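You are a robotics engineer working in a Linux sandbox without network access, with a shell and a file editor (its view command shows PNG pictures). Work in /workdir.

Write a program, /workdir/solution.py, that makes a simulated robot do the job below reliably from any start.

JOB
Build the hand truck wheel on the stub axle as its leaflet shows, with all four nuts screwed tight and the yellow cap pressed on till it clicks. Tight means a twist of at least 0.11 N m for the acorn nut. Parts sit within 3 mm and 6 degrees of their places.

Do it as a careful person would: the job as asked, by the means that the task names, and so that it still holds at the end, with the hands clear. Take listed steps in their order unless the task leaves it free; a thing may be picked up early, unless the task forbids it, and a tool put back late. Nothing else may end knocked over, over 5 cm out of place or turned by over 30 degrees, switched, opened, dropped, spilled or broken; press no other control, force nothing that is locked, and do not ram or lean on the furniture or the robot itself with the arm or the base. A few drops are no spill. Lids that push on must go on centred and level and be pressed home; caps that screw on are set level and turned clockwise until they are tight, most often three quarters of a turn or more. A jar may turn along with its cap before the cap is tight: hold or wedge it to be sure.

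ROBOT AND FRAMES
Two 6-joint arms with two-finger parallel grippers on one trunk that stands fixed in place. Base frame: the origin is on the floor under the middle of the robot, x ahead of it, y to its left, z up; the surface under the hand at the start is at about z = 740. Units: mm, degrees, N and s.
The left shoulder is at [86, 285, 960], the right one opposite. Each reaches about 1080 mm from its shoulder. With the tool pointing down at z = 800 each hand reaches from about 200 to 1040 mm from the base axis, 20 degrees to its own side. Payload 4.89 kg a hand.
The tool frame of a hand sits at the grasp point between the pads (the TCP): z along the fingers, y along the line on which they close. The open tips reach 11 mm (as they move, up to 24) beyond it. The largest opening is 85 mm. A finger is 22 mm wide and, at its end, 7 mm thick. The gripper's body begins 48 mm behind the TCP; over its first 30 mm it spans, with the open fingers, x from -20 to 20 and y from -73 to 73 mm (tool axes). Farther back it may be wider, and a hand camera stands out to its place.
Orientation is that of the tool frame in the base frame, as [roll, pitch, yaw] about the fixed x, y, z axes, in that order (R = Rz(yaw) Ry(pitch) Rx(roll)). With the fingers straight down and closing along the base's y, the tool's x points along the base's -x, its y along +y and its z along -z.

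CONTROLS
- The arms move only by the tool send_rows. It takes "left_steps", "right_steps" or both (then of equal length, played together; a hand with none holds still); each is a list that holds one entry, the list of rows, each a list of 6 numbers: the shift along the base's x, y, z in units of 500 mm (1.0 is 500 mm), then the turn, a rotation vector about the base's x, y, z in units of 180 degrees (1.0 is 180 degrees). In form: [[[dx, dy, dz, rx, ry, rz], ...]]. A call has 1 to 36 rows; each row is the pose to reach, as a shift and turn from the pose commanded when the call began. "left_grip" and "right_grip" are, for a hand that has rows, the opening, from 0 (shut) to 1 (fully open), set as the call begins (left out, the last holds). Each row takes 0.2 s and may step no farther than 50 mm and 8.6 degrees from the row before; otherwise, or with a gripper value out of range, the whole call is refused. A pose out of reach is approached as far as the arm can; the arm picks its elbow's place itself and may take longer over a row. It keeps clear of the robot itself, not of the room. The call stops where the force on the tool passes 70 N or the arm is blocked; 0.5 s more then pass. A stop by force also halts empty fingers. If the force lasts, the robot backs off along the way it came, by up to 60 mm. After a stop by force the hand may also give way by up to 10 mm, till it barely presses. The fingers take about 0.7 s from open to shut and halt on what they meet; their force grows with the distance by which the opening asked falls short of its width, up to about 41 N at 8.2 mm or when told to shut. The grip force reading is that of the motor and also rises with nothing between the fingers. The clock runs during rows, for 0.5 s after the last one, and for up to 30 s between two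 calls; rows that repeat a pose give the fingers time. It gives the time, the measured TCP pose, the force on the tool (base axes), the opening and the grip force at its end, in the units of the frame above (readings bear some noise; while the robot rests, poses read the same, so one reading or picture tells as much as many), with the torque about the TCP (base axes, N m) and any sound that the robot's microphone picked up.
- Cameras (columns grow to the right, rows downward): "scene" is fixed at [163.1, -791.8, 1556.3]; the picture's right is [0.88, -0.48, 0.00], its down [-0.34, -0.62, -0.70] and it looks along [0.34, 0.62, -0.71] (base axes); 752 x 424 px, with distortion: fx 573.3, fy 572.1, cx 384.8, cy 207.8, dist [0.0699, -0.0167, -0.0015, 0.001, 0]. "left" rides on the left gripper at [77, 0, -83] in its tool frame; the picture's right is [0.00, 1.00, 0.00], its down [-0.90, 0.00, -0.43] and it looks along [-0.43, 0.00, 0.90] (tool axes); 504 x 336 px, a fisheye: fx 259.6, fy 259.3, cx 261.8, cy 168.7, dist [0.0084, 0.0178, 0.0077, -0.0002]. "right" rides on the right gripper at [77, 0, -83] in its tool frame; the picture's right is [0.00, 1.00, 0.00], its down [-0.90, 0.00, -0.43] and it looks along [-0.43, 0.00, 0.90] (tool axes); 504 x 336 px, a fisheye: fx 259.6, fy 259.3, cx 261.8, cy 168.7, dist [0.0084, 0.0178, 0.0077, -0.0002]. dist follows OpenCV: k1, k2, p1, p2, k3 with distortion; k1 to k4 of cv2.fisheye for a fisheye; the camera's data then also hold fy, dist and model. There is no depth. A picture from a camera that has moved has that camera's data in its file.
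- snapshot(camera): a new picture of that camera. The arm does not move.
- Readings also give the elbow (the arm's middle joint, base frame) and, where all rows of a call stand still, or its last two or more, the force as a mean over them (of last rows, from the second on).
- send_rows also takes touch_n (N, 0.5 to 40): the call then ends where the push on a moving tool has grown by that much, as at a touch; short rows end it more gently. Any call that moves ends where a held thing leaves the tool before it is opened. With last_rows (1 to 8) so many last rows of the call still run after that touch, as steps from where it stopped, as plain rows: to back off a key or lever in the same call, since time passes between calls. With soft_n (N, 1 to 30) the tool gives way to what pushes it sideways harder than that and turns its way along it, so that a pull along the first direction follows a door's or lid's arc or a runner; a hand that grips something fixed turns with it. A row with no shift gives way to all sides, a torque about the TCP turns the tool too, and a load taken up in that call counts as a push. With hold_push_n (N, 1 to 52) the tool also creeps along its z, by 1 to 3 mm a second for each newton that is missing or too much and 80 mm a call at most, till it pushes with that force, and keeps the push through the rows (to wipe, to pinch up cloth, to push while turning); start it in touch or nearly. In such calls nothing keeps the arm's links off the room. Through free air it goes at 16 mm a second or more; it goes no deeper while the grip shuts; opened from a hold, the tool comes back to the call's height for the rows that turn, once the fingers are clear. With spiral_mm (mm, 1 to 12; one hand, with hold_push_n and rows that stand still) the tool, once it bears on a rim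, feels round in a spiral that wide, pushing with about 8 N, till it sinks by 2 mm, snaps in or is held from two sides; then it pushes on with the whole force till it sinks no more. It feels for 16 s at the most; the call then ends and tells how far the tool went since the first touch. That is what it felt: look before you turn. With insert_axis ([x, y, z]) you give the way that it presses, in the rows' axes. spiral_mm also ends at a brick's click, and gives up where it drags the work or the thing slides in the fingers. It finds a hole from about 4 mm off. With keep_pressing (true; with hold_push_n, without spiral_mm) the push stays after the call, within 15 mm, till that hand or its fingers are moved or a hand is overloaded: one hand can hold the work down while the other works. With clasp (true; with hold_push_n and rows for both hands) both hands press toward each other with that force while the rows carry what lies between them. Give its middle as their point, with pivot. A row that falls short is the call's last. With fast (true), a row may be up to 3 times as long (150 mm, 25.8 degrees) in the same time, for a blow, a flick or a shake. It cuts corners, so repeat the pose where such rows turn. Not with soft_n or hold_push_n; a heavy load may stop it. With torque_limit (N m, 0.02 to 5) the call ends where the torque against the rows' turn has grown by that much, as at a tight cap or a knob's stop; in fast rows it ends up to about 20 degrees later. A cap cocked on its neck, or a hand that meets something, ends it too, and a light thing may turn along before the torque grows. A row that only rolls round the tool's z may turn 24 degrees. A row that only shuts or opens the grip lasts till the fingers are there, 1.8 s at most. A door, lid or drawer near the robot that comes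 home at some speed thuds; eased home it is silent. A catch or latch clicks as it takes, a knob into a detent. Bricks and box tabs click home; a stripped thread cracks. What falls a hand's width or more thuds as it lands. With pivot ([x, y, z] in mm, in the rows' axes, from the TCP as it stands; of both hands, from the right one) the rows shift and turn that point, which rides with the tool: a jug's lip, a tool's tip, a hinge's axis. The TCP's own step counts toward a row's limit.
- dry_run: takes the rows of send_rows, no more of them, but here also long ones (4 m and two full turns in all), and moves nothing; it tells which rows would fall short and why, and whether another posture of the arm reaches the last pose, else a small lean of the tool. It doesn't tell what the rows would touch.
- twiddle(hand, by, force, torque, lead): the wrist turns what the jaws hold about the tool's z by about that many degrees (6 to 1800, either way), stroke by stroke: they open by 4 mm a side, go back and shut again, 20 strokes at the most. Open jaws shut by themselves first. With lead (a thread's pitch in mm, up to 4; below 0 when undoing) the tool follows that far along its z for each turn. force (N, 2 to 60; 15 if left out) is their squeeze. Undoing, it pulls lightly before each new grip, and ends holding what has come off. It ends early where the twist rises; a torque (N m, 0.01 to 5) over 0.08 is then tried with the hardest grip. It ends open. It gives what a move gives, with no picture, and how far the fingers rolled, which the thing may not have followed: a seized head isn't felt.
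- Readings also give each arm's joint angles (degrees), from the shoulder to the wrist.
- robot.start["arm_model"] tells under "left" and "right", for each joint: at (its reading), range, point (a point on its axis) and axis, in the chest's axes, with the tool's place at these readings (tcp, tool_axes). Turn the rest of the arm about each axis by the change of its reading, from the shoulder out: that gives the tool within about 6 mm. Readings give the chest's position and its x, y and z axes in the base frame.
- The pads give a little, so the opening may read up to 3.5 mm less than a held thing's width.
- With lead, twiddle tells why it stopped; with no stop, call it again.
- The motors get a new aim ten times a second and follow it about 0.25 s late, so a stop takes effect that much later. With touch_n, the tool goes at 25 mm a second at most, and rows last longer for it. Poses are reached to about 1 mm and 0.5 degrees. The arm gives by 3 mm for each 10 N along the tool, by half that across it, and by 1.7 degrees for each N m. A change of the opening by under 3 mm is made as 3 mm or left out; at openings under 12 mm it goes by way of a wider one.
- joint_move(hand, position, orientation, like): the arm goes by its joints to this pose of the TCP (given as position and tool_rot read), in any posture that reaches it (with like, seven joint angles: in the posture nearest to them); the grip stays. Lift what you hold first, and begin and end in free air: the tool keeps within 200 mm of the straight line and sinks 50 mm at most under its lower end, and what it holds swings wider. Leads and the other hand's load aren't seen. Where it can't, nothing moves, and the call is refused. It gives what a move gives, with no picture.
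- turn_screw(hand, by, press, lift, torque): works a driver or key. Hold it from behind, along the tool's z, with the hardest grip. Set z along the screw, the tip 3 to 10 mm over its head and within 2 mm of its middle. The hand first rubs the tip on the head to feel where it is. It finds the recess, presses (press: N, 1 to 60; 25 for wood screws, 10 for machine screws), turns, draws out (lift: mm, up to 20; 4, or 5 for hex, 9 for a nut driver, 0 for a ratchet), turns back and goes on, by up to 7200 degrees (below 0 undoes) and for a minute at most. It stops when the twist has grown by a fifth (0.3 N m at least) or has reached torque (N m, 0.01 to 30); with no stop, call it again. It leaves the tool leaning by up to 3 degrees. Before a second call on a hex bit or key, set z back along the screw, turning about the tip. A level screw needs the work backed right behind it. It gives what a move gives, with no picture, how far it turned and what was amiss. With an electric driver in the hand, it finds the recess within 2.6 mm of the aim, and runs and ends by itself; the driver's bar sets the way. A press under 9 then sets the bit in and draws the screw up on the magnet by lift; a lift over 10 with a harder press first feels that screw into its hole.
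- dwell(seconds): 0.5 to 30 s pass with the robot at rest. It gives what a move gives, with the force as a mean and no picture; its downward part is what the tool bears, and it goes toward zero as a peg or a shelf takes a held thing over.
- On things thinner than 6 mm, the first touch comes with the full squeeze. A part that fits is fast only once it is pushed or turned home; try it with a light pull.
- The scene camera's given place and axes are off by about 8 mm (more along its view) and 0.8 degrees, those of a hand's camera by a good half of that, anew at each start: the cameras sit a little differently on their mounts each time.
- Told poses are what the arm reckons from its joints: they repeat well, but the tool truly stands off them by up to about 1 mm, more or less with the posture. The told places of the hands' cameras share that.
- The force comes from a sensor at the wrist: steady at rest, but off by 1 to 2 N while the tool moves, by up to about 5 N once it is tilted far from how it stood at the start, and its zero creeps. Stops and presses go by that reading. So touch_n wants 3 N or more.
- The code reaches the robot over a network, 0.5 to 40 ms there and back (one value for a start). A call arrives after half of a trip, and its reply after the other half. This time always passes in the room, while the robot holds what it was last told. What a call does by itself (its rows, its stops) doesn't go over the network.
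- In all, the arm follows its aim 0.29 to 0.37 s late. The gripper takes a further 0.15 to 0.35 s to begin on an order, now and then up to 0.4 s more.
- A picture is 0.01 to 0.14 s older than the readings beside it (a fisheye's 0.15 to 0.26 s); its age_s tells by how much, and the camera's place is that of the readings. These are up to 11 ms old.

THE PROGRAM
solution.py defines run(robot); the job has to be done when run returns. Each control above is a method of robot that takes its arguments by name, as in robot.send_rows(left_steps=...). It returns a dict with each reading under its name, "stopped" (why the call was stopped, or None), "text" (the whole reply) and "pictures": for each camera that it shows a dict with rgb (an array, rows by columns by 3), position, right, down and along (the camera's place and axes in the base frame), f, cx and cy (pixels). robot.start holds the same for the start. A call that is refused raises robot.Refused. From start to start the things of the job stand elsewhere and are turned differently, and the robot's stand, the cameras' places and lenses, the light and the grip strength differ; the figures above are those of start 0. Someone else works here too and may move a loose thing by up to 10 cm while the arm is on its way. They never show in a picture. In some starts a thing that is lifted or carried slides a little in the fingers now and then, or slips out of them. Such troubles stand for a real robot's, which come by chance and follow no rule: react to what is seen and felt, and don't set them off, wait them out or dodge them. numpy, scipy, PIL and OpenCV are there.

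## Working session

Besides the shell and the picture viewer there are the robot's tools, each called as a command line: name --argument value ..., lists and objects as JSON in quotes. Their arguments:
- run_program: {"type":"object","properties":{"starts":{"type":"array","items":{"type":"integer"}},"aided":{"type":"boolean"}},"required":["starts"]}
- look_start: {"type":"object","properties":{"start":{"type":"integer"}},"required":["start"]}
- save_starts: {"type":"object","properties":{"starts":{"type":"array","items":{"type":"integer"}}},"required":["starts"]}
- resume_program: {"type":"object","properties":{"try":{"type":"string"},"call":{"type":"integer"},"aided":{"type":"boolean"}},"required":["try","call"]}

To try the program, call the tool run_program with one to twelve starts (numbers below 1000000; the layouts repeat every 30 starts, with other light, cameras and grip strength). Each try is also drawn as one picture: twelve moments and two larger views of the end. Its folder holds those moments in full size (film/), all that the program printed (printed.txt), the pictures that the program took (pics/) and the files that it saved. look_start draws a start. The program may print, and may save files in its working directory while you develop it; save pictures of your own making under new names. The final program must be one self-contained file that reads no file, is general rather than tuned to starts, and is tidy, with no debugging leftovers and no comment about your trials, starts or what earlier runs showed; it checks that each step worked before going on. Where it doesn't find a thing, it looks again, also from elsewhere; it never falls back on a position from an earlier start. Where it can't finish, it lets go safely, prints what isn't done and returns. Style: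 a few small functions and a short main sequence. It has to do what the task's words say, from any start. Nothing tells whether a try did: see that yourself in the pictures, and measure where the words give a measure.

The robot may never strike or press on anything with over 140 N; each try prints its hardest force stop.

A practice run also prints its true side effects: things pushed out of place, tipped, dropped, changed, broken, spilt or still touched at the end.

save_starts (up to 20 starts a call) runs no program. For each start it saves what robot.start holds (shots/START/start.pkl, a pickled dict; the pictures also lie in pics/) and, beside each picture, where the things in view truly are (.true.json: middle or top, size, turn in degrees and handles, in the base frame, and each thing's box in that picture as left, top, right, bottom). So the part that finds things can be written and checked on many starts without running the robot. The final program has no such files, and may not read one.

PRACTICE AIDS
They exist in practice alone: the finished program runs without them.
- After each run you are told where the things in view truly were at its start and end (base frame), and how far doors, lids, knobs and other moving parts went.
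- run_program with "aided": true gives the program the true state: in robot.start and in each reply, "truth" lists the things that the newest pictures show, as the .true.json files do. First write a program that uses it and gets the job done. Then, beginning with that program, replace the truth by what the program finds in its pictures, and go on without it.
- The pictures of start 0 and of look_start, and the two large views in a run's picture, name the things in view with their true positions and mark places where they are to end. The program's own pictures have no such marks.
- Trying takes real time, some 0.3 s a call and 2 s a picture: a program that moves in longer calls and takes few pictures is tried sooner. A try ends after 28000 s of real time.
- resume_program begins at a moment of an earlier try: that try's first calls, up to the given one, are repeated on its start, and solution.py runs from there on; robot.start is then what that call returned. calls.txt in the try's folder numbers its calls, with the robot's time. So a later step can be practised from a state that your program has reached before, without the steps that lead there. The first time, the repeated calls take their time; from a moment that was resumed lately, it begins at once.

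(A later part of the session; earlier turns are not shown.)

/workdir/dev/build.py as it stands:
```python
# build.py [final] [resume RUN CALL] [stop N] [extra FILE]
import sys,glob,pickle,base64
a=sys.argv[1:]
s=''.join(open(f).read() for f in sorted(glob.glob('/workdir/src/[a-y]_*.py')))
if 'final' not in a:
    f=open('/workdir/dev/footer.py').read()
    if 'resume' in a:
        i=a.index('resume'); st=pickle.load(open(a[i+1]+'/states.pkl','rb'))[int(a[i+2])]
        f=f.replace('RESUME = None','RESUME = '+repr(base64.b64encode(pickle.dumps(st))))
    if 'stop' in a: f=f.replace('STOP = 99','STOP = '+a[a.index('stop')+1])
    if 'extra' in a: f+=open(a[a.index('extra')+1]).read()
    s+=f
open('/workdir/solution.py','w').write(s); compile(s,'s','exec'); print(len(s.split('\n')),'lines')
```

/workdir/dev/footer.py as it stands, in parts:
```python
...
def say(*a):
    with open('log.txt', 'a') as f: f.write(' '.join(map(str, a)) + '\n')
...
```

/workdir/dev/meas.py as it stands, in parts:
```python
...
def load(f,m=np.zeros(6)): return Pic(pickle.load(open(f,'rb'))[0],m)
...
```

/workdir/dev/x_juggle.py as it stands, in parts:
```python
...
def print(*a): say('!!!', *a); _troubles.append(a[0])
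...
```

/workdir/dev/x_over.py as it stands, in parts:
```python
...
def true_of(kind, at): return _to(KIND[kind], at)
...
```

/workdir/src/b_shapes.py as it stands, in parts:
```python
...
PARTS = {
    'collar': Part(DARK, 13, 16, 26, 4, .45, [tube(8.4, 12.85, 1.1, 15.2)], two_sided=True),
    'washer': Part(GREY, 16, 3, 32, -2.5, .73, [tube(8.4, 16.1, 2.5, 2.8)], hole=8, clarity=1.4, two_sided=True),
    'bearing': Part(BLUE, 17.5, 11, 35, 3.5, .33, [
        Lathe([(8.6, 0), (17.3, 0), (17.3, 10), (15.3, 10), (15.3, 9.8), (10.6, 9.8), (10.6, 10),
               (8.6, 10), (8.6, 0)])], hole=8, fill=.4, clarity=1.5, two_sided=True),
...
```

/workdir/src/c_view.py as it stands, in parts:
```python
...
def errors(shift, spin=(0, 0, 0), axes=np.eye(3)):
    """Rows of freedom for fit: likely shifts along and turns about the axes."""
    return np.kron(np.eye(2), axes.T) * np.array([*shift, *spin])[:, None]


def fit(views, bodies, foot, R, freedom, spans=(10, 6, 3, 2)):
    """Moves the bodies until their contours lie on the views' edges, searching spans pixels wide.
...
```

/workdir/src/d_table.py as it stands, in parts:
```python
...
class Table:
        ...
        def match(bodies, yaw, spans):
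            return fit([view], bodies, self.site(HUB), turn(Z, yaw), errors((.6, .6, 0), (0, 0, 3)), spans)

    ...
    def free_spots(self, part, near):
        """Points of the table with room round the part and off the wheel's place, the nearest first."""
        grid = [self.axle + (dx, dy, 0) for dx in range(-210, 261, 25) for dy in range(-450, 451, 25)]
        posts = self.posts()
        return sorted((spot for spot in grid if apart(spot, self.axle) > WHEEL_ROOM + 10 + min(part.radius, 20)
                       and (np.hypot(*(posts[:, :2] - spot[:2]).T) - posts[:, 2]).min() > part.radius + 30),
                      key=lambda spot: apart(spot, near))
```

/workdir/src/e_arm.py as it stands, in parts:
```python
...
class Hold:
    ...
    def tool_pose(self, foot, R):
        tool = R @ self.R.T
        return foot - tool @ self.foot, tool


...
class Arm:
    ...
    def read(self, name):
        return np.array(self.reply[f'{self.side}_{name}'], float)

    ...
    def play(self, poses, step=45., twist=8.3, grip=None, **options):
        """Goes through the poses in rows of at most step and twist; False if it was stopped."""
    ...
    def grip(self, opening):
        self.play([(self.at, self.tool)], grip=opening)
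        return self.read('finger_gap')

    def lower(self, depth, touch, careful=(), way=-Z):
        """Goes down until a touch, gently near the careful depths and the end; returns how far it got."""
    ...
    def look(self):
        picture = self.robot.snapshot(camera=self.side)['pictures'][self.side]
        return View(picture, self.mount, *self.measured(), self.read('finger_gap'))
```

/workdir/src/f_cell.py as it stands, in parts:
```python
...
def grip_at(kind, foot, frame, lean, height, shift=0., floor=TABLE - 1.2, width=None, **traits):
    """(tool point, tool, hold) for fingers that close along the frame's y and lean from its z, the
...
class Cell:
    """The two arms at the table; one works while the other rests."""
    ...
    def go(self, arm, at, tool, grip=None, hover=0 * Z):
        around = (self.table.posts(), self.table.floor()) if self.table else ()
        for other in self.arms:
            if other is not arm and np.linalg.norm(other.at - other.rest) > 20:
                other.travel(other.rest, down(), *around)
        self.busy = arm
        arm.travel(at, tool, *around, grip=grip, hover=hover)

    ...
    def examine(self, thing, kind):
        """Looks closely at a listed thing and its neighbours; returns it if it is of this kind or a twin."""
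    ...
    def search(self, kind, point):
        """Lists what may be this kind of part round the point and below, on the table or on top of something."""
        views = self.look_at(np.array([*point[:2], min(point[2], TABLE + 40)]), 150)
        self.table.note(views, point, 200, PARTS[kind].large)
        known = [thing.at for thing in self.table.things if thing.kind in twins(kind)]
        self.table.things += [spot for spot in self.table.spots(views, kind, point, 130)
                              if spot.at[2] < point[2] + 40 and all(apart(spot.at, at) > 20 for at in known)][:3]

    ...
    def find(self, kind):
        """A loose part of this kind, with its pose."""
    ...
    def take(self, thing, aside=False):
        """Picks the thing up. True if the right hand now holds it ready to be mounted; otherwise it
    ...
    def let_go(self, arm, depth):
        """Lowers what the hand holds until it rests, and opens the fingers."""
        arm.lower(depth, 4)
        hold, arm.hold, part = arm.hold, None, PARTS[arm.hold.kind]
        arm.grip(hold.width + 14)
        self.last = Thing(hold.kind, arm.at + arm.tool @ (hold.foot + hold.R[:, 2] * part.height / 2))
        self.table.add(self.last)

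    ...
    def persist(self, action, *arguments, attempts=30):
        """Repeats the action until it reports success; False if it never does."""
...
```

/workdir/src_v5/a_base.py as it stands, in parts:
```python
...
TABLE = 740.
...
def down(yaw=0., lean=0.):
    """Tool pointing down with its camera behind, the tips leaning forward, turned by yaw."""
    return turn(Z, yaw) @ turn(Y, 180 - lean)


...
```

```bash
cd /workdir && cat > dev/t_wash.py <<'E'
import glob,re,pickle,numpy as np
np.set_printoptions(suppress=True,precision=1)
for f in sorted(glob.glob('/workdir/runs/0[2-9]*/log.txt')):
    try: s=pickle.load(open(f.replace('log.txt','states.pkl'),'rb')); ax=s[min(s)]['axle']
    except Exception: continue
    L=open(f).read().split('\n')
    for i,l in enumerate(L):
        m=re.match(r'TAKE washer \[([^\]]+)\]',l)
        if not m: continue
        c=np.array(m[1].split(),float)
        if c[2]>744: continue
        prev=None
        for k,n in enumerate(L[i+1:i+14]):
            p=re.search(r'p\[([^\]]+)\] F\[([^\]]+)\].* gap(\S+)',n)
            if p and "'grip': 0}" in n:
                P=np.array(p[1].split(),float); r=(c-ax)[:2]; u=r/np.linalg.norm(r)
                print(f.split('/')[-2],'r',round(np.linalg.norm(r)),'before',prev[0]-c,'open',prev[1],'after',P-c,'F',p[2],'gap',p[3],'MISS' if float(p[3])<25 else 'ok'); break
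            if p: prev=np.array(p[1].split(),float),p[3]
E
python3 dev/t_wash.py
```

```text
022_start60 r 177 before [ 0.1 -0.1 21.4] open 51.2 after [ 0.3  0.2 22.2] F -0.4 -0.1  2.  gap 29.6 ok
022_start63 r 128 before [ 0.2  0.1 21.3] open 51.2 after [ 0.2  0.1 21.4] F 0.6 0.5 0.  gap 31.6 ok
024_start75 r 99 before [-0.1  0.3 21.7] open 51.1 after [ 0.   0.3 22.1] F -1.4  0.2  3.6 gap 32.0 ok
025_start69 r 216 before [ 0.1  0.  21.1] open 51.2 after [ 0.4 -0.1 22.2] F  0.4 -1.2  2.7 gap 29.6 ok
026_start69 r 112 before [  8.4 -13.8  23.7] open 51.2 after [  8.8 -14.4  24.7] F -1.4  1.1  2.1 gap 0.0 MISS
026_start69 r 106 before [  8.4 -14.5  24.3] open 51.2 after [  8.9 -14.7  25. ] F -0.6  1.   3.  gap 0.0 MISS
026_start69 r 100 before [  8.4 -13.8  24. ] open 51.2 after [  9.4 -15.1  26.9] F  0.1 -0.7  5.  gap 0.0 MISS
026_start69 r 99 before [  8.7 -14.2  24. ] open 51.2 after [  9.1 -15.1  26.8] F  0.  -0.2  5.8 gap 0.0 MISS
026_start69 r 98 before [  9.  -14.4  24.1] open 51.2 after [  9.6 -14.8  26.3] F -0.6 -0.1  5.4 gap 0.0 MISS
026_start69 r 98 before [  8.2 -14.   23.3] open 51.2 after [  8.9 -14.9  26.1] F -0.4 -0.9  5.5 gap 0.0 MISS
026_start72 r 288 before [ 0.1  0.1 21.5] open 51.3 after [ 0. -0. 22.] F -1.1  0.2  1.2 gap 29.6 ok
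026_start72 r 237 before [-0.1 -0.1 21.5] open 50.7 after [-0.1 -0.1 22. ] F -0.6  0.3  1.4 gap 31.6 ok
026_start72 r 236 before [ 0.1 -0.1 21.6] open 51.3 after [ 0.1 -0.3 22.1] F -1.6 -0.5  2.3 gap 29.6 ok
026_start76 r 125 before [ 0.3  0.1 21.6] open 51.1 after [ 0.4  0.3 22.1] F -0.6 -0.2  1.6 gap 29.5 ok
026_start77 r 132 before [ 0.7 -0.1 21.4] open 50.7 after [ 0.3  0.4 22. ] F  0.1 -0.2  0.8 gap 31.9 ok
027_start81 r 119 before [ 4.3 -6.8 23. ] open 51.3 after [ 4.7 -7.3 25. ] F 3.9 3.2 4.  gap 29.6 ok
027_start81 r 234 before [-0.2  0.2 20.6] open 51.3 after [ 0.3  0.4 22.4] F 0.  0.9 4.7 gap 31.6 ok
027_start82 r 209 before [ 0.1  0.  20.5] open 51.3 after [ 0.1  0.  21.7] F -2.7 -1.2  3.1 gap 29.7 ok
027_start82 r 208 before [-0.1  0.2 20.7] open 51.3 after [ 0.1  0.2 21.8] F -2.  -0.8  3.5 gap 31.6 ok
027_start84 r 210 before [ 0.2  0.1 20.7] open 51.2 after [ 0.3  0.1 22. ] F  0.4 -1.2  3.2 gap 31.5 ok
027_start84 r 108 before [-2.4 -8.1 23.1] open 51.2 after [-2.3 -9.1 27.2] F -2.3 -3.5 12.2 gap 0.0 MISS
027_start84 r 105 before [-2.3 -8.2 23.2] open 51.2 after [-2.6 -9.  27.3] F -4.1 -2.4 12.6 gap 0.0 MISS
027_start84 r 103 before [-4.5 -7.9 23.3] open 51.2 after [-5.4 -8.4 27.3] F -3.6 -2.6 12.8 gap 0.0 MISS
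027_start84 r 101 before [-4.5 -7.4 22.8] open 51.2 after [-5.2 -7.9 27. ] F -4.4 -1.9 14.2 gap 0.0 MISS
027_start84 r 100 before [-4.  -6.9 23.4] open 51.2 after [-3.3 -6.5 25.8] F -0.1  0.2 10.5 gap 0.0 MISS
027_start84 r 99 before [ -2.3 -10.1  18.7] open 51.2 after [ -2.4 -10.3  20. ] F -2.7 -3.1  5.  gap 30.0 ok
027_start84 r 209 before [-0.1 -0.3 20.5] open 43.2 after [-0.1 -0.2 22.1] F -1.6 -1.9  3.  gap 32.0 ok
027_start84 r 233 before [ 0.1  0.1 20.6] open 51.2 after [ 0.1  0.2 22.1] F -0.1 -1.7  3.5 gap 32.0 ok
027_start85 r 282 before [ 0.3  0.  20.6] open 50.8 after [ 0.3  0.1 22.6] F -0.9 -0.7  5.2 gap 29.6 ok
027_start85 r 135 before [ 0.2 -0.3 20.8] open 51.2 after [ 0.3 -0.3 22.7] F -1.  -1.1  4.6 gap 29.6 ok
027_start85 r 208 before [-0.3  0.1 20.3] open 51.2 after [ 0.2  0.5 22.3] F -1.  -0.9  5.4 gap 31.6 ok
027_start85 r 111 before [-0.6 -3.1 22.8] open 51.2 after [-0.6 -2.4 24.9] F -0.8 -1.2  5.9 gap 0.0 MISS
027_start85 r 114 before [-1.  -3.6 22.6] open 50.8 after [-1.  -4.  27.4] F -2.8 -2.7 10.3 gap 0.0 MISS
027_start85 r 113 before [-0.6 -3.3 22.6] open 50.8 after [-0.6 -2.7 24.9] F -0.9 -0.9  4.4 gap 0.0 MISS
027_start85 r 116 before [-2.4 -4.7 21.7] open 38.4 after [-2.3 -4.5 22.5] F -0.5 -0.8  4.5 gap 29.6 ok
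027_start85 r 219 before [-0.1 -0.1 20.8] open 51.2 after [ 0.4 -0.2 22.7] F -1.4 -1.   5.1 gap 29.6 ok
027_start87 r 209 before [ 0.1  0.2 20.5] open 51.1 after [-0.   0.5 22.2] F -0.2  1.2  4.5 gap 31.2 ok
027_start87 r 147 before [ 0.8  0.1 20.4] open 51.1 after [ 0.4  0.4 22. ] F -1.3  0.1  5.5 gap 29.5 ok
027_start87 r 228 before [ 0.3  0.3 20.2] open 51.1 after [ 0.2  0.4 22. ] F -0.9 -0.4  3.7 gap 29.5 ok
027_start88 r 140 before [ 0.   0.  20.9] open 51.1 after [ 0.1  0.2 22.4] F -0.8  1.1  3.7 gap 29.6 ok
027_start88 r 137 before [ 0.2 -0.4 20.9] open 50.8 after [ 0.8 -0.4 22.4] F 0.6 1.  4.2 gap 29.6 ok
027_start88 r 122 before [ 0.1 -0.3 20.7] open 51.1 after [ 0.7  0.3 22.2] F 1.4 0.9 4.7 gap 31.2 ok
027_start90 r 118 before [ 5.7 -6.3 23.2] open 51.3 after [ 7.6 -7.4 27.6] F -0.2 -1.4  9.9 gap 0.0 MISS
027_start90 r 116 before [ 4.1 -7.6 23. ] open 51.3 after [ 4.4 -7.6 25.1] F -2.   0.6  5.1 gap 0.0 MISS
027_start90 r 122 before [-0.4 -0.1 20.3] open 51.3 after [-0.4  0.2 22.5] F -0.7 -0.5  4.8 gap 31.6 ok
028_start91 r 211 before [-0.7 -0.6 21.1] open 51.2 after [-0.1 -0.5 21.7] F -0.7  0.2  3.7 gap 32.0 ok
028_start95 r 146 before [-0.4 -0.3 20.6] open 51.2 after [-0.5  0.2 21.6] F 0.  0.7 2.  gap 31.6 ok
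034_start63 r 113 before [ 0.2  0.5 20.2] open 50.8 after [-0.4  0.3 21.5] F 0.  0.8 2.6 gap 29.6 ok
034_start77 r 164 before [ 0.1  0.  21. ] open 50.7 after [ 0.4  0.4 22.1] F 1.1 1.  1.9 gap 31.6 ok
034_start84 r 225 before [ 0.  -0.1 20.4] open 51.2 after [-0.1 -0.1 21.9] F -1.5 -0.7  3.5 gap 29.5 ok
034_start84 r 223 before [ 0.   0.2 20. ] open 51.2 after [-0.1  0.4 22. ] F -0.9 -1.1  5.9 gap 31.5 ok
034_start84 r 100 before [ 0.2 -9.2 23.5] open 51.2 after [  0.6 -10.5  26.4] F -0.7 -5.6  8.2 gap 0.0 MISS
034_start84 r 89 before [ -0.4 -10.6  19.3] open 38.0 after [ -0.1 -10.   22.4] F -4.  -2.3 14.  gap 0.0 MISS
034_start84 r 92 before [  0.3 -10.5  19.5] open 38.5 after [ -0.1 -10.6  20. ] F -1.2 -2.5  2.3 gap 0.0 MISS
034_start84 r 113 before [-0.5 -8.4 22.8] open 51.2 after [ 0.2 -9.8 27.1] F -2.9 -4.2 11.6 gap 0.0 MISS
034_start84 r 110 before [ 1.9 -7.9 23.2] open 51.2 after [ 2.5 -9.4 27.4] F -1.7 -4.1 11.7 gap 0.0 MISS
034_start84 r 109 before [ 0.7 -9.2 22.5] open 51.2 after [-0.2 -9.5 27.2] F -3.5 -4.8 11.6 gap 0.0 MISS
034_start84 r 106 before [ 0.4 -8.4 23.3] open 51.2 after [ 0.3 -8.6 26.3] F -1.2 -3.9  8.4 gap 0.0 MISS
034_start84 r 105 before [ 2.  -8.6 23.2] open 51.2 after [ 3.2 -8.4 25.9] F  0.4 -0.7  8.4 gap 0.0 MISS
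034_start84 r 108 before [ 0.4 -8.6 23.1] open 51.2 after [ 0.9 -8.5 25.4] F  0.5 -1.6  6.5 gap 0.0 MISS
034_start84 r 108 before [ 0.5 -4.1 23.3] open 50.8 after [ 0.4 -4.4 26.3] F -1.1 -3.4 10.  gap 0.0 MISS
034_start84 r 107 before [-0.2 -8.9 23.4] open 51.2 after [ 0.3 -9.5 27. ] F -2.2 -4.3 11.6 gap 0.0 MISS
034_start84 r 105 before [ 0.7 -8.5 22.9] open 51.2 after [ 0.3 -8.9 26.4] F -0.2 -3.   9.6 gap 0.0 MISS
034_start84 r 103 before [ 0.6 -9.1 23.2] open 50.8 after [ 1.  -8.5 25.4] F 1.3 0.1 7.7 gap 0.0 MISS
034_start84 r 104 before [ 0.4 -9.1 23.2] open 51.2 after [ 0.7 -9.  24.7] F  1.2 -1.   3.7 gap 0.0 MISS
034_start84 r 112 before [ 0.1 -8.9 23.4] open 50.8 after [  0.  -10.   27.3] F -2.6 -3.6 11.8 gap 0.0 MISS
034_start84 r 109 before [-0.5 -3.1 22.8] open 51.2 after [-0.8 -3.1 26.5] F -0.6 -1.6  9.6 gap 0.0 MISS
034_start84 r 108 before [-0.6 -3.  22.7] open 51.2 after [-0.4 -3.1 26.2] F  0.6 -2.1  9.3 gap 0.0 MISS
034_start84 r 108 before [-0.9 -3.  23. ] open 51.2 after [ 0.3 -2.4 24.8] F  1.8 -0.8  5.9 gap 0.0 MISS
```

```bash
cd /workdir && cat > dev/x_wash.py <<'E'


# dev only: leaned grips on a flat washer
def _run(robot):
    cell = Cell(robot); cell.persist(cell.survey, attempts=3); tb = cell.table; arm = cell.right
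    cell.persist(lambda: cell.take(cell.find('washer'), True) or True)
    spot = cell.last.at
    for lean, deeper, ask, shift in product((15, 30, 45), (0, 3), (0, 28), (0, -4)):
      try:
        cell.go(arm, np.array([*spot[:2], 830.]), down(), 85); arm.look()
        t = true_of('washer', spot); c = np.array(t['centre'], float)
        found = cell.examine(cell.table.things[0], 'washer') if False else None
        foot, R, *_ = fit([arm.look()], PARTS['washer'].bodies, np.array([*c[:2], TABLE]), np.eye(3), errors((1, 1, 0)), (5, 3, 2))
        spot = foot
        at, tool, hold = grip_at('washer', foot, np.eye(3), lean, -2.5, shift)
        cell.go(arm, at, tool, 51, 25 * Z)
        got = arm.lower(25 + deeper, 6 + 3 * deeper); before = arm.read('position') - foot
        gap = arm.grip(ask); F = arm.read('contact_force'); after = arm.read('position') - foot
        if ask and gap > 29: gap2 = arm.grip(0)
        else: gap2 = gap
        arm.play([(arm.at + 15 * Z, arm.tool)]); gap3 = arm.read('finger_gap')
        arm.lower(13, 4); arm.grip(46)
        say('TRIAL', lean, deeper, ask, shift, 'before', before, 'after', after, F, gap, gap2, gap3)
      except Trouble as e: say('TRIAL', e)
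E
python3 dev/build.py extra dev/x_wash.py
```

```text
1603 lines
```

run_program --starts '[84,60]' --aided true

```text
start 84: the program ran to its end; ended at 427 s after 368 calls; force stops 0; side effects: none; picture: runs/035_start84/film.png
truly, at the start (base frame, mm): axle collar middle [455.0, -167.0, 748.0], turned -128.0 degrees; axle washer middle [730.0, -378.0, 755.0], turned -90.0 degrees; ball bearing middle [657.0, -527.0, 745.0], turned -111.0 degrees; wheel hub middle [523.0, -446.0, 766.0], turned -108.0 degrees; spacer sleeve middle [376.0, -285.0, 752.0], turned 166.0 degrees; ball bearing middle [704.0, -604.0, 745.0], turned -162.0 degrees; foam tire middle [572.0, 2.0, 766.0], turned -177.0 degrees; rim plate middle [473.0, -649.0, 746.0], turned 67.0 degrees; axle washer middle [721.0, -446.0, 753.0], turned -87.0 degrees; acorn nut middle [490.0, 219.0, 747.0], turned 173.0 degrees; acorn nut middle [539.0, 172.0, 747.0], turned 168.0 degrees; acorn nut middle [377.0, 166.0, 747.0], turned -33.0 degrees; acorn nut middle [738.0, 72.0, 747.0], turned -113.0 degrees; axle cap middle [678.0, -240.0, 751.0], turned 74.0 degrees; wheel leaflet middle [889.0, -200.0, 873.0], turned -90.0 degrees
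truly, at the end (base frame, mm): axle collar middle [455.0, -167.0, 748.0], turned -128.0 degrees; axle washer middle [671.0, -396.0, 741.0], turned -43.0 degrees; ball bearing middle [657.0, -527.0, 745.0], turned -111.0 degrees; wheel hub middle [523.0, -446.0, 766.0], turned -107.0 degrees; spacer sleeve middle [376.0, -285.0, 752.0], turned 166.0 degrees; ball bearing middle [704.0, -604.0, 745.0], turned -162.0 degrees; foam tire middle [572.0, 2.0, 766.0], turned -177.0 degrees; rim plate middle [473.0, -649.0, 746.0], turned 67.0 degrees; axle washer middle [721.0, -446.0, 753.0], turned -87.0 degrees; acorn nut middle [490.0, 219.0, 747.0], turned 173.0 degrees; acorn nut middle [539.0, 172.0, 747.0], turned 168.0 degrees; acorn nut middle [377.0, 166.0, 747.0], turned -33.0 degrees; acorn nut middle [738.0, 72.0, 747.0], turned -113.0 degrees; axle cap middle [678.0, -240.0, 751.0], turned 74.0 degrees; wheel leaflet middle [889.0, -200.0, 873.0], turned -90.0 degrees

start 60: the program ran to its end; ended at 430 s after 374 calls; force stops 0; side effects: none; picture: runs/035_start60/film.png
truly, at the start (base frame, mm): axle collar middle [702.0, -16.0, 748.0], turned 174.0 degrees; axle washer middle [730.0, -278.0, 755.0], turned -90.0 degrees; ball bearing middle [695.0, -86.0, 745.0], turned -16.0 degrees; wheel hub middle [365.0, -105.0, 766.0], turned 107.0 degrees; spacer sleeve middle [604.0, -504.0, 752.0], turned 86.0 degrees; ball bearing middle [875.0, -421.0, 745.0], turned 177.0 degrees; foam tire middle [651.0, 138.0, 766.0], turned -107.0 degrees; rim plate middle [433.0, -301.0, 746.0], turned 69.0 degrees; axle washer middle [730.0, -342.0, 755.0], turned -90.0 degrees; acorn nut middle [532.0, 345.0, 747.0], turned -119.0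 degrees; acorn nut middle [647.0, 422.0, 747.0], turned -18.0 degrees; acorn nut middle [362.0, 109.0, 747.0], turned 2.0 degrees; acorn nut middle [773.0, 322.0, 747.0], turned -59.0 degrees; axle cap middle [595.0, -384.0, 751.0], turned -178.0 degrees; wheel leaflet middle [896.0, -114.0, 873.0], turned -88.0 degrees
truly, at the end (base frame, mm): axle collar middle [702.0, -16.0, 748.0], turned 174.0 degrees; axle washer middle [670.0, -334.0, 741.0], turned -70.0 degrees; ball bearing middle [695.0, -86.0, 745.0], turned -16.0 degrees; wheel hub middle [365.0, -105.0, 766.0], turned 107.0 degrees; spacer sleeve middle [604.0, -504.0, 752.0], turned 86.0 degrees; ball bearing middle [875.0, -421.0, 745.0], turned 177.0 degrees; foam tire middle [651.0, 138.0, 766.0], turned -107.0 degrees; rim plate middle [433.0, -301.0, 746.0], turned 69.0 degrees; axle washer middle [730.0, -342.0, 755.0], turned -90.0 degrees; acorn nut middle [532.0, 345.0, 747.0], turned -119.0 degrees; acorn nut middle [362.0, 109.0, 747.0], turned 2.0 degrees; axle cap middle [595.0, -384.0, 751.0], turned -178.0 degrees; wheel leaflet middle [896.0, -114.0, 873.0], turned -88.0 degrees; filter cover middle [540.0, 810.0, 773.0], turned -90.0 degrees
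```

```bash
cd /workdir && grep -h TRIAL runs/035_start84/log.txt; echo; grep -h TRIAL runs/035_start60/log.txt
```

```text
TRIAL 15 0 0 0 before [ 1.55 -0.02 24.4 ] after [ 2.35 -0.52 27.5 ] [-0.3 -1.9  7.6] 0.0 0.0 0.0
TRIAL 15 0 0 -4 before [-1.86  0.12 24.8 ] after [-1.76  0.02 27.8 ] [0.5 0.1 9.9] 0.0 0.0 0.0
TRIAL 15 0 28 0 before [ 2.02 -0.45 24.8 ] after [ 2.52 -0.25 28.2 ] [-1.1  0.6  2.1] 28.5 28.5 28.5
TRIAL 15 0 28 -4 before [-1.64  0.08 24.2 ] after [-2.04 -0.12 27.3 ] [-2.1  0.1  9.2] 24.8 24.8 24.0
TRIAL 15 3 0 0 before [ 2.12  0.06 22.8 ] after [ 2.82 -1.34 28.5 ] [-2.3 -4.6 16.3] 0.0 0.0 0.0
TRIAL 15 3 0 -4 before [-2.19 -0.52 22.7 ] after [-1.29 -0.12 26.2 ] [ 0.  -1.4 10.8] 1.2 1.2 2.5
TRIAL 15 3 28 0 before [ 1.6  -0.38 22.8 ] after [ 1.4  -0.58 25.6 ] [-4.3 -3.5 11.4] 30.5 11.2 0.0
TRIAL 15 3 28 -4 before [-2.11 -0.24 22.8 ] after [-2.01 -0.14 25.4 ] [-10.8  -0.5  22. ] 32.0 0.0 0.0
TRIAL 30 0 0 0 before [-3.37 -0.55 25.1 ] after [-3.57  0.05 28.5 ] [-1.5 -0.8  8.6] 0.0 0.0 0.0
TRIAL 30 0 0 -4 before [-7.27 -0.32 24.6 ] after [-7.17 -0.42 28.2 ] [-0.9 -0.9  9.6] 0.0 0.0 0.0
TRIAL 30 0 28 0 before [-3.54 -0.07 24.9 ] after [-4.04 -0.07 28.  ] [-2.2  0.   7.7] 26.5 26.5 26.8
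TRIAL 30 0 28 -4 before [-8.13 -0.36 24.3 ] after [-8.13 -0.06 26.1 ] [-2.1  0.9  3.6] 28.0 28.0 28.0
TRIAL 30 3 0 0 before [-3.96 -0.52 23.4 ] after [-2.86 -0.02 26.3 ] [ 0.2 -0.4  0.9] 0.0 0.0 0.0
TRIAL 30 3 0 -4 before [-7.8  -0.59 23.6 ] after [-7.2   0.01 28.3 ] [-1.1 -0.8 14.3] 0.0 0.0 0.0
TRIAL 30 3 28 0 before [-3.48 -0.2  23.4 ] after [-4.28 -0.3  27.  ] [-4.7 -1.3 12.2] 27.2 27.2 27.2
TRIAL 30 3 28 -4 before [-7.8  -0.42 23.1 ] after [-8.3   0.68 26.1 ] [-1.  -0.5  2. ] 26.8 26.8 29.2
TRIAL 45 0 0 0 before [-8.5  -0.61 36.3 ] after [-8.6  -0.61 36.4 ] [-1.  -0.3 -0.2] 0.0 0.0 0.0
TRIAL 45 0 0 -4 before [-12.62  -0.13  36.  ] after [-12.82  -0.13  36.3 ] [-0.4  0.1  0.5] 0.0 0.0 0.0
TRIAL 45 0 28 0 before [-8.79 -0.26 36.  ] after [-8.89 -0.26 36.3 ] [-0.6 -0.6  2.3] 28.0 28.0 28.0
TRIAL 45 0 28 -4 before [-12.33  -0.09  35.8 ] after [-12.53  -0.09  36.1 ] [-1.  -0.8  2. ] 28.0 28.0 28.0
TRIAL 45 3 0 0 before [-8.28 -0.07 30.8 ] after [-8.28 -0.27 31.3 ] [-1.5 -1.5  0.7] 0.0 0.0 0.0
TRIAL 45 3 0 -4 before [-12.67   0.05  30.8 ] after [-13.07  -0.05  31.2 ] [-0.4 -0.3  1.1] 0.0 0.0 0.0
TRIAL 45 3 28 0 before [-8.96  0.38 29.  ] after [-9.06  0.38 29.9 ] [ 0.1 -1.3  2.4] 28.0 28.0 28.0
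TRIAL 45 3 28 -4 before [-12.61  -0.26  29.  ] after [-12.81  -0.16  29.5 ] [-0.3 -0.8  2. ] 28.0 28.0 28.0

TRIAL 15 0 0 0 before [ 1.07  0.03 24.1 ] after [ 1.97 -0.07 28.6 ] [-2.2 -0.8 10.3] 0.0 0.0 0.0
TRIAL 15 0 0 -4 before [-2.24  0.14 24.1 ] after [-1.24  0.24 27.3 ] [ 0.8 -0.2  5.1] 0.0 0.0 0.0
TRIAL 15 0 28 0 before [ 1.87  0.18 24.5 ] after [ 1.77  0.28 25.8 ] [-0.6 -0.4  3. ] 29.6 29.6 29.6
TRIAL 15 0 28 -4 before [-1.47 -0.19 24.6 ] after [-1.67 -0.29 25.6 ] [-1.2 -0.3  2.9] 29.6 29.6 29.6
TRIAL 15 3 0 0 before [ 1.53  0.23 22.9 ] after [ 1.63  0.33 25.7 ] [-4.   0.4 10.8] 29.6 29.6 29.6
TRIAL 15 3 0 -4 before [-1.97 -0.38 22.7 ] after [-2.37  0.32 25.6 ] [-3.   2.9 11.4] 29.6 29.6 29.6
TRIAL 15 3 28 0 before [ 2.18 -0.46 22.8 ] after [ 2.18 -0.16 25.6 ] [-2.5 -0.6  9.3] 29.6 29.6 29.6
TRIAL 15 3 28 -4 before [-1.71 -0.28 22.8 ] after [-2.31  0.12 25.6 ] [-2.8 -0.9  9.3] 29.6 29.6 29.6
TRIAL 30 0 0 0 before [-3.93  0.06 24.6 ] after [-4.03  0.06 26.1 ] [-2.1 -0.7  3. ] 29.6 29.6 29.6
TRIAL 30 0 0 -4 before [-8.03 -0.   24.7 ] after [-7.63  0.6  26.  ] [-2.  -1.2  2.9] 29.6 29.6 29.6
TRIAL 30 0 28 0 before [-3.89  0.32 24.6 ] after [-4.09  0.02 26.2 ] [-1.4 -0.6  2.4] 29.6 29.6 29.6
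TRIAL 30 0 28 -4 before [-7.56  0.54 24.6 ] after [-7.26  0.64 26.1 ] [-1.8  0.3  2.8] 29.6 29.6 29.6
TRIAL 30 3 0 0 before [-3.64 -0.26 23.6 ] after [-4.14 -0.66 26.1 ] [-5.2 -2.3  9.7] 29.6 29.6 29.6
TRIAL 30 3 0 -4 before [-8.27  0.38 23.6 ] after [-8.47 -0.02 26.2 ] [-2.4 -1.3 11.2] 29.2 29.2 18.4
TRIAL 30 3 28 0 before [-3.71 -0.24 23.4 ] after [-4.31 -0.34 29.  ] [-5.6  0.3 15.5] 19.2 19.2 22.8
TRIAL 30 3 28 -4 before [-7.33 -0.21 23.5 ] after [-7.23  0.19 28.1 ] [-3.6  0.1 14.8] 25.2 25.2 27.6
TRIAL 45 0 0 0 before [-8.27  0.46 23.4 ] after [-9.47  1.26 27.8 ] [-1.6 -1.   0.9] 0.0 0.0 0.0
TRIAL 45 0 0 -4 before [-12.79  -0.1   23.1 ] after [-12.59  -0.1   24.9 ] [-2.3 -2.   1.9] 29.6 29.6 29.6
TRIAL 45 0 28 0 before [-8.17 -0.01 23.5 ] after [-8.67 -0.11 24.6 ] [-0.9 -1.2  2.2] 29.6 29.6 29.6
TRIAL 45 0 28 -4 before [-12.63   0.45  23.4 ] after [-12.93   0.35  24.7 ] [-3.2  0.   3.9] 29.6 29.6 29.6
TRIAL 45 3 0 0 before [-8.66  0.04 22.4 ] after [-9.26 -0.46 24.9 ] [-1.9 -1.3  0.7] 29.6 29.6 29.6
TRIAL 45 3 0 -4 before [-12.83   0.11  22.7 ] after [-13.33  -0.19  24.6 ] [-3.8 -3.4 10.4] 29.6 29.6 29.6
TRIAL 45 3 28 0 before [-8.53  0.22 22.5 ] after [-9.83  0.62 24.6 ] [-4.   0.4 11.3] 29.6 29.6 29.6
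TRIAL 45 3 28 -4 before [-12.56  -0.05  22.7 ] after [-13.76  -0.85  24.6 ] [-1.4 -0.5  0.3] 29.6 29.6 29.6
```

```bash
cd /workdir && cat > dev/x_wash.py <<'E'


# dev only: leaned grips on a flat washer
def _run(robot):
    cell = Cell(robot); cell.persist(cell.survey, attempts=3); tb = cell.table; arm = cell.right
    cell.persist(lambda: cell.take(cell.find('washer')), attempts=3)
    spot = next(s for s in tb.free_spots(PARTS['hub'], np.array([650., -300, 740])))
    at, tool = arm.hold.tool_pose(spot, np.eye(3)); cell.go(arm, at, tool, hover=14 * Z); cell.let_go(arm, 16)
    for lean, deeper, ask, shift in product((15, 30, 45), (0, 2), (32, 31, 30), (-2,)):
      try:
        cell.go(arm, np.array([*spot[:2], 830.]), down(), 85); v = arm.look()
        t = true_of('washer', spot); c = np.array(t['centre'], float)
        foot, R, *_ = fit([v], PARTS['washer'].bodies, np.array([*c[:2], TABLE]), np.eye(3), errors((1, 1, 0)), (5, 3, 2))
        spot = foot
        at, tool, hold = grip_at('washer', foot, np.eye(3), lean, -2.5, shift)
        cell.go(arm, at, tool, 38, 25 * Z)
        got = arm.lower(25 + deeper, 6 + 3 * deeper); before = arm.read('position') - foot
        gap = arm.grip(ask); F = arm.read('contact_force'); after = arm.read('position') - foot; gf = arm.read('grip_force')
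        arm.play([(arm.at + 15 * Z, arm.tool)]); gap3 = arm.read('finger_gap'); arm.look(); z = true_of('washer', spot)
        arm.lower(13, 4); arm.grip(46)
        say('TRIAL', lean, deeper, ask, shift, 'before', before, 'after', after, F, gap, gf, gap3, 'z', z and (z['centre'][2], z['tilt']))
      except Trouble as e: say('TRIAL', e)
E
python3 dev/build.py extra dev/x_wash.py
```

```text
1601 lines
```

run_program --starts '[84,69]' --aided true

```text
start 84: the program ran to its end; ended at 329 s after 293 calls; force stops 0; side effects: none; picture: runs/036_start84/film.png
truly, at the start (base frame, mm): axle collar middle [455.0, -167.0, 748.0], turned -128.0 degrees; axle washer middle [730.0, -378.0, 755.0], turned -90.0 degrees; ball bearing middle [657.0, -527.0, 745.0], turned -111.0 degrees; wheel hub middle [523.0, -446.0, 766.0], turned -108.0 degrees; spacer sleeve middle [376.0, -285.0, 752.0], turned 166.0 degrees; ball bearing middle [704.0, -604.0, 745.0], turned -162.0 degrees; foam tire middle [572.0, 2.0, 766.0], turned -177.0 degrees; rim plate middle [473.0, -649.0, 746.0], turned 67.0 degrees; axle washer middle [721.0, -446.0, 753.0], turned -87.0 degrees; acorn nut middle [490.0, 219.0, 747.0], turned 173.0 degrees; acorn nut middle [539.0, 172.0, 747.0], turned 168.0 degrees; acorn nut middle [377.0, 166.0, 747.0], turned -33.0 degrees; acorn nut middle [738.0, 72.0, 747.0], turned -113.0 degrees; axle cap middle [678.0, -240.0, 751.0], turned 74.0 degrees; wheel leaflet middle [889.0, -200.0, 873.0], turned -90.0 degrees
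truly, at the end (base frame, mm): axle collar middle [455.0, -167.0, 748.0], turned -128.0 degrees; axle washer middle [805.0, -545.0, 741.0], turned 157.0 degrees; ball bearing middle [657.0, -527.0, 745.0], turned -111.0 degrees; wheel hub middle [523.0, -446.0, 766.0], turned -108.0 degrees; spacer sleeve middle [376.0, -285.0, 752.0], turned 166.0 degrees; ball bearing middle [704.0, -604.0, 745.0], turned -162.0 degrees; foam tire middle [572.0, 2.0, 766.0], turned -177.0 degrees; rim plate middle [473.0, -649.0, 746.0], turned 67.0 degrees; axle washer middle [721.0, -446.0, 753.0], turned -87.0 degrees; acorn nut middle [490.0, 219.0, 747.0], turned 173.0 degrees; acorn nut middle [539.0, 172.0, 747.0], turned 168.0 degrees; acorn nut middle [377.0, 166.0, 747.0], turned -33.0 degrees; acorn nut middle [738.0, 72.0, 747.0], turned -113.0 degrees; axle cap middle [678.0, -240.0, 751.0], turned 74.0 degrees; wheel leaflet middle [889.0, -200.0, 873.0], turned -90.0 degrees; filter cover middle [540.0, 710.0, 773.0], turned -90.0 degrees

start 69: the program ran to its end; ended at 335 s after 295 calls; force stops 0; side effects: none; picture: runs/036_start69/film.png
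truly, at the start (base frame, mm): axle collar middle [778.0, -507.0, 748.0], turned 104.0 degrees; axle washer middle [878.0, -273.0, 755.0], turned -88.0 degrees; ball bearing middle [470.0, -327.0, 745.0], turned 116.0 degrees; wheel hub middle [745.0, -304.0, 766.0], turned -121.0 degrees; spacer sleeve middle [869.0, -125.0, 752.0], turned 56.0 degrees; ball bearing middle [860.0, -445.0, 745.0], turned -12.0 degrees; foam tire middle [757.0, 199.0, 766.0], turned 171.0 degrees; rim plate middle [590.0, -547.0, 746.0], turned 143.0 degrees; axle washer middle [880.0, -342.0, 755.0], turned -90.0 degrees; acorn nut middle [564.0, 61.0, 747.0], turned 130.0 degrees; acorn nut middle [889.0, 343.0, 747.0], turned 102.0 degrees; acorn nut middle [669.0, 31.0, 747.0], turned -77.0 degrees; acorn nut middle [841.0, 381.0, 747.0], turned -11.0 degrees; axle cap middle [1015.0, -389.0, 751.0], turned 18.0 degrees
truly, at the end (base frame, mm): axle collar middle [778.0, -507.0, 748.0], turned 104.0 degrees; axle washer middle [583.0, -307.0, 741.0], turned -180.0 degrees; ball bearing middle [470.0, -327.0, 745.0], turned 116.0 degrees; wheel hub middle [745.0, -304.0, 766.0], turned -121.0 degrees; spacer sleeve middle [869.0, -125.0, 752.0], turned 56.0 degrees; ball bearing middle [860.0, -445.0, 745.0], turned -12.0 degrees; foam tire middle [822.0, 163.0, 766.0], turned 171.0 degrees; rim plate middle [590.0, -547.0, 746.0], turned 143.0 degrees; axle washer middle [880.0, -342.0, 755.0], turned -90.0 degrees; acorn nut middle [564.0, 61.0, 747.0], turned 130.0 degrees; acorn nut middle [889.0, 343.0, 747.0], turned 102.0 degrees; acorn nut middle [669.0, 31.0, 747.0], turned -77.0 degrees; acorn nut middle [841.0, 381.0, 747.0], turned -11.0 degrees; axle cap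 middle [1015.0, -389.0, 751.0], turned 18.0 degrees
```

```bash
cd /workdir && grep -h TRIAL runs/036_start84/log.txt; echo; grep -h TRIAL runs/036_start69/log.txt
```

```text
TRIAL 15 0 32 -2 before [-0.37 -0.37 24.7 ] after [-0.47 -0.97 25.5 ] [-0.6 -1.8  3.1] 32.0 0.7 31.5 z (741.0, 0)
TRIAL 15 0 31 -2 before [ 0.04 -0.36 24.7 ] after [ 0.04 -0.06 25.5 ] [-1.1  0.   3.5] 31.5 0.1 31.5 z (741.0, 0)
TRIAL 15 0 30 -2 before [-0.17  0.22 24.9 ] after [-0.17  0.02 25.6 ] [-1.2 -0.3  5.1] 29.5 0.0 29.5 z (741.0, 0)
TRIAL 15 2 32 -2 before [ 0.14 -0.06 24.8 ] after [ 0.24 -0.26 25.3 ] [-1.1 -0.5  6. ] 32.0 0.2 32.0 z (741.0, 0)
TRIAL 15 2 31 -2 before [-0.11  0.37 24.8 ] after [-0.21  0.67 25.5 ] [-1.8 -0.2  6.4] 30.8 1.1 30.5 z (741.0, 0)
TRIAL 15 2 30 -2 before [-0.37  0.28 24.9 ] after [-0.87 -0.92 25.5 ] [-2.8 -0.6  9.4] 29.2 5.8 31.2 z (741.0, 0)
TRIAL 30 0 32 -2 before [-5.52 -0.19 25.3 ] after [-5.72 -0.59 25.8 ] [-1.2 -1.5  4. ] 32.5 0.6 32.5 z (741.0, 0)
TRIAL 30 0 31 -2 before [-6.09 -0.04 25.4 ] after [-6.39  0.46 25.9 ] [-0.8  1.1  4.3] 32.0 0.3 31.5 z (741.0, 0)
TRIAL 30 0 30 -2 before [-5.83 -0.15 25.2 ] after [-6.23  0.05 25.9 ] [-2.2  0.   4.6] 29.5 4.2 29.5 z (754.0, 0)
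TRIAL 30 2 32 -2 before [-5.56 -0.18 25.  ] after [-5.86  0.02 25.7 ] [-0.9 -0.4  6.8] 32.0 0.0 32.0 z (741.0, 0)
TRIAL 30 2 31 -2 before [-5.5  -0.65 24.8 ] after [-5.6  -0.85 25.6 ] [-2.  -1.1  7.7] 30.8 1.1 30.8 z (741.0, 0)
TRIAL 30 2 30 -2 before [-5.66 -0.5  24.9 ] after [-6.06 -0.7  25.9 ] [-1.8 -0.9  7.5] 30.5 0.1 30.5 z (741.0, 0)
TRIAL 45 0 32 -2 before [-10.63  -0.78  23.9 ] after [-10.93   0.12  24.3 ] [-1.9  1.4  4.8] 32.0 1.4 31.5 z (741.0, 0)
TRIAL 45 0 31 -2 before [-10.49  -0.09  23.7 ] after [-10.89  -0.29  24.2 ] [-2.2 -0.4  3.8] 30.5 0.0 30.8 z (741.0, 0)
TRIAL 45 0 30 -2 before [-10.63  -0.12  23.9 ] after [-10.93  -0.32  24.4 ] [-1.8 -1.3  3.6] 30.0 0.1 30.0 z (741.0, 0)
TRIAL 45 2 32 -2 before [-10.37   0.41  24.  ] after [-10.57   0.71  24.4 ] [-2.  -0.3  6. ] 31.5 0.6 31.2 z (741.0, 0)
TRIAL 45 2 31 -2 before [-10.51  -0.12  23.8 ] after [-10.61  -0.42  24.3 ] [-1.6 -1.2  7.3] 29.5 11.0 29.5 z (753.0, 0)
TRIAL 45 2 30 -2 before [-10.99   0.05  24.1 ] after [-11.09  -0.35  24.5 ] [-2.4 -1.6  6.9] 29.5 10.6 29.5 z (753.0, 0)

TRIAL 15 0 32 -2 before [ 0.18  0.34 24.9 ] after [ 0.08  0.34 25.4 ] [-0.1  0.1  2.1] 32.3 0.2 32.3 z (741.0, 0)
TRIAL 15 0 31 -2 before [-0.06  0.11 24.7 ] after [-0.16  0.01 25.4 ] [-0.2 -0.3  3.3] 31.2 0.6 30.7 z (741.0, 0)
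TRIAL 15 0 30 -2 before [ 0.3   0.37 24.7 ] after [ 0.3  -0.13 26.1 ] [-0.3 -0.3  3.5] 30.1 3.8 28.8 z (741.0, 0)
TRIAL 15 2 32 -2 before [ 0.38  0.31 24.7 ] after [ 0.08  0.31 25.4 ] [-0.8  0.3  7.1] 32.0 0.4 32.0 z (741.0, 0)
TRIAL 15 2 31 -2 before [ 0.44  0.13 24.6 ] after [ 0.04  0.33 25.5 ] [-1.   0.3  7. ] 31.7 2.3 30.7 z (741.0, 0)
TRIAL 15 2 30 -2 before [ 0.24  0.16 24.7 ] after [ 0.04  0.36 25.8 ] [-1.5  1.1  8.2] 30.4 4.5 28.8 z (741.0, 0)
TRIAL 30 0 32 -2 before [-5.72 -0.21 25.  ] after [-5.72 -0.31 25.7 ] [-0.3  0.7  2.8] 31.7 0.1 31.7 z (741.0, 0)
TRIAL 30 0 31 -2 before [-5.64  0.07 25.2 ] after [-5.94  0.37 25.5 ] [-0.4  0.7  4.2] 31.2 0.0 31.2 z (741.0, 0)
TRIAL 30 0 30 -2 before [-5.71  0.12 25.  ] after [-5.81  0.12 25.9 ] [-0.1  1.7  3.9] 30.1 0.1 30.1 z (741.0, 0)
TRIAL 30 2 32 -2 before [-5.83  0.17 25.2 ] after [-6.13 -0.03 25.7 ] [-1.3  0.1  9.9] 32.0 1.2 31.7 z (741.0, 0)
TRIAL 30 2 31 -2 before [-5.47 -0.33 25.2 ] after [-5.97 -0.23 25.9 ] [-1.7  0.7  6.8] 30.4 0.1 30.4 z (741.0, 0)
TRIAL 30 2 30 -2 before [-6.07 -0.06 25.  ] after [-6.17  0.04 25.9 ] [-1.4  0.8  9. ] 29.6 3.3 28.5 z (741.0, 0)
TRIAL 45 0 32 -2 before [-10.48   0.45  23.9 ] after [-10.78   0.75  24.2 ] [-0.8  2.2  4.6] 32.0 0.6 32.0 z (741.0, 0)
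TRIAL 45 0 31 -2 before [-10.26   0.16  23.7 ] after [-10.66   0.96  24.2 ] [-0.8  1.8  3.9] 30.7 0.2 30.7 z (741.0, 0)
TRIAL 45 0 30 -2 before [-10.73  -0.19  23.8 ] after [-11.03  -0.29  24.4 ] [0.3 0.8 2.7] 30.1 0.0 30.1 z (741.0, 0)
TRIAL 45 2 32 -2 before [-10.35   0.17  23.7 ] after [-10.75   0.17  24.2 ] [-1.8  3.3  9.1] 31.2 1.0 30.7 z (741.0, 0)
TRIAL 45 2 31 -2 before [-10.39  -0.03  23.9 ] after [-10.89   0.07  24.3 ] [-1.4  1.7  9.5] 30.7 1.8 30.1 z (741.0, 0)
TRIAL 45 2 30 -2 before [-10.46   0.1   23.6 ] after [-10.86   0.9   24.2 ] [-1.2  3.2  9.1] 30.4 1.2 30.1 z (741.0, 0)
```

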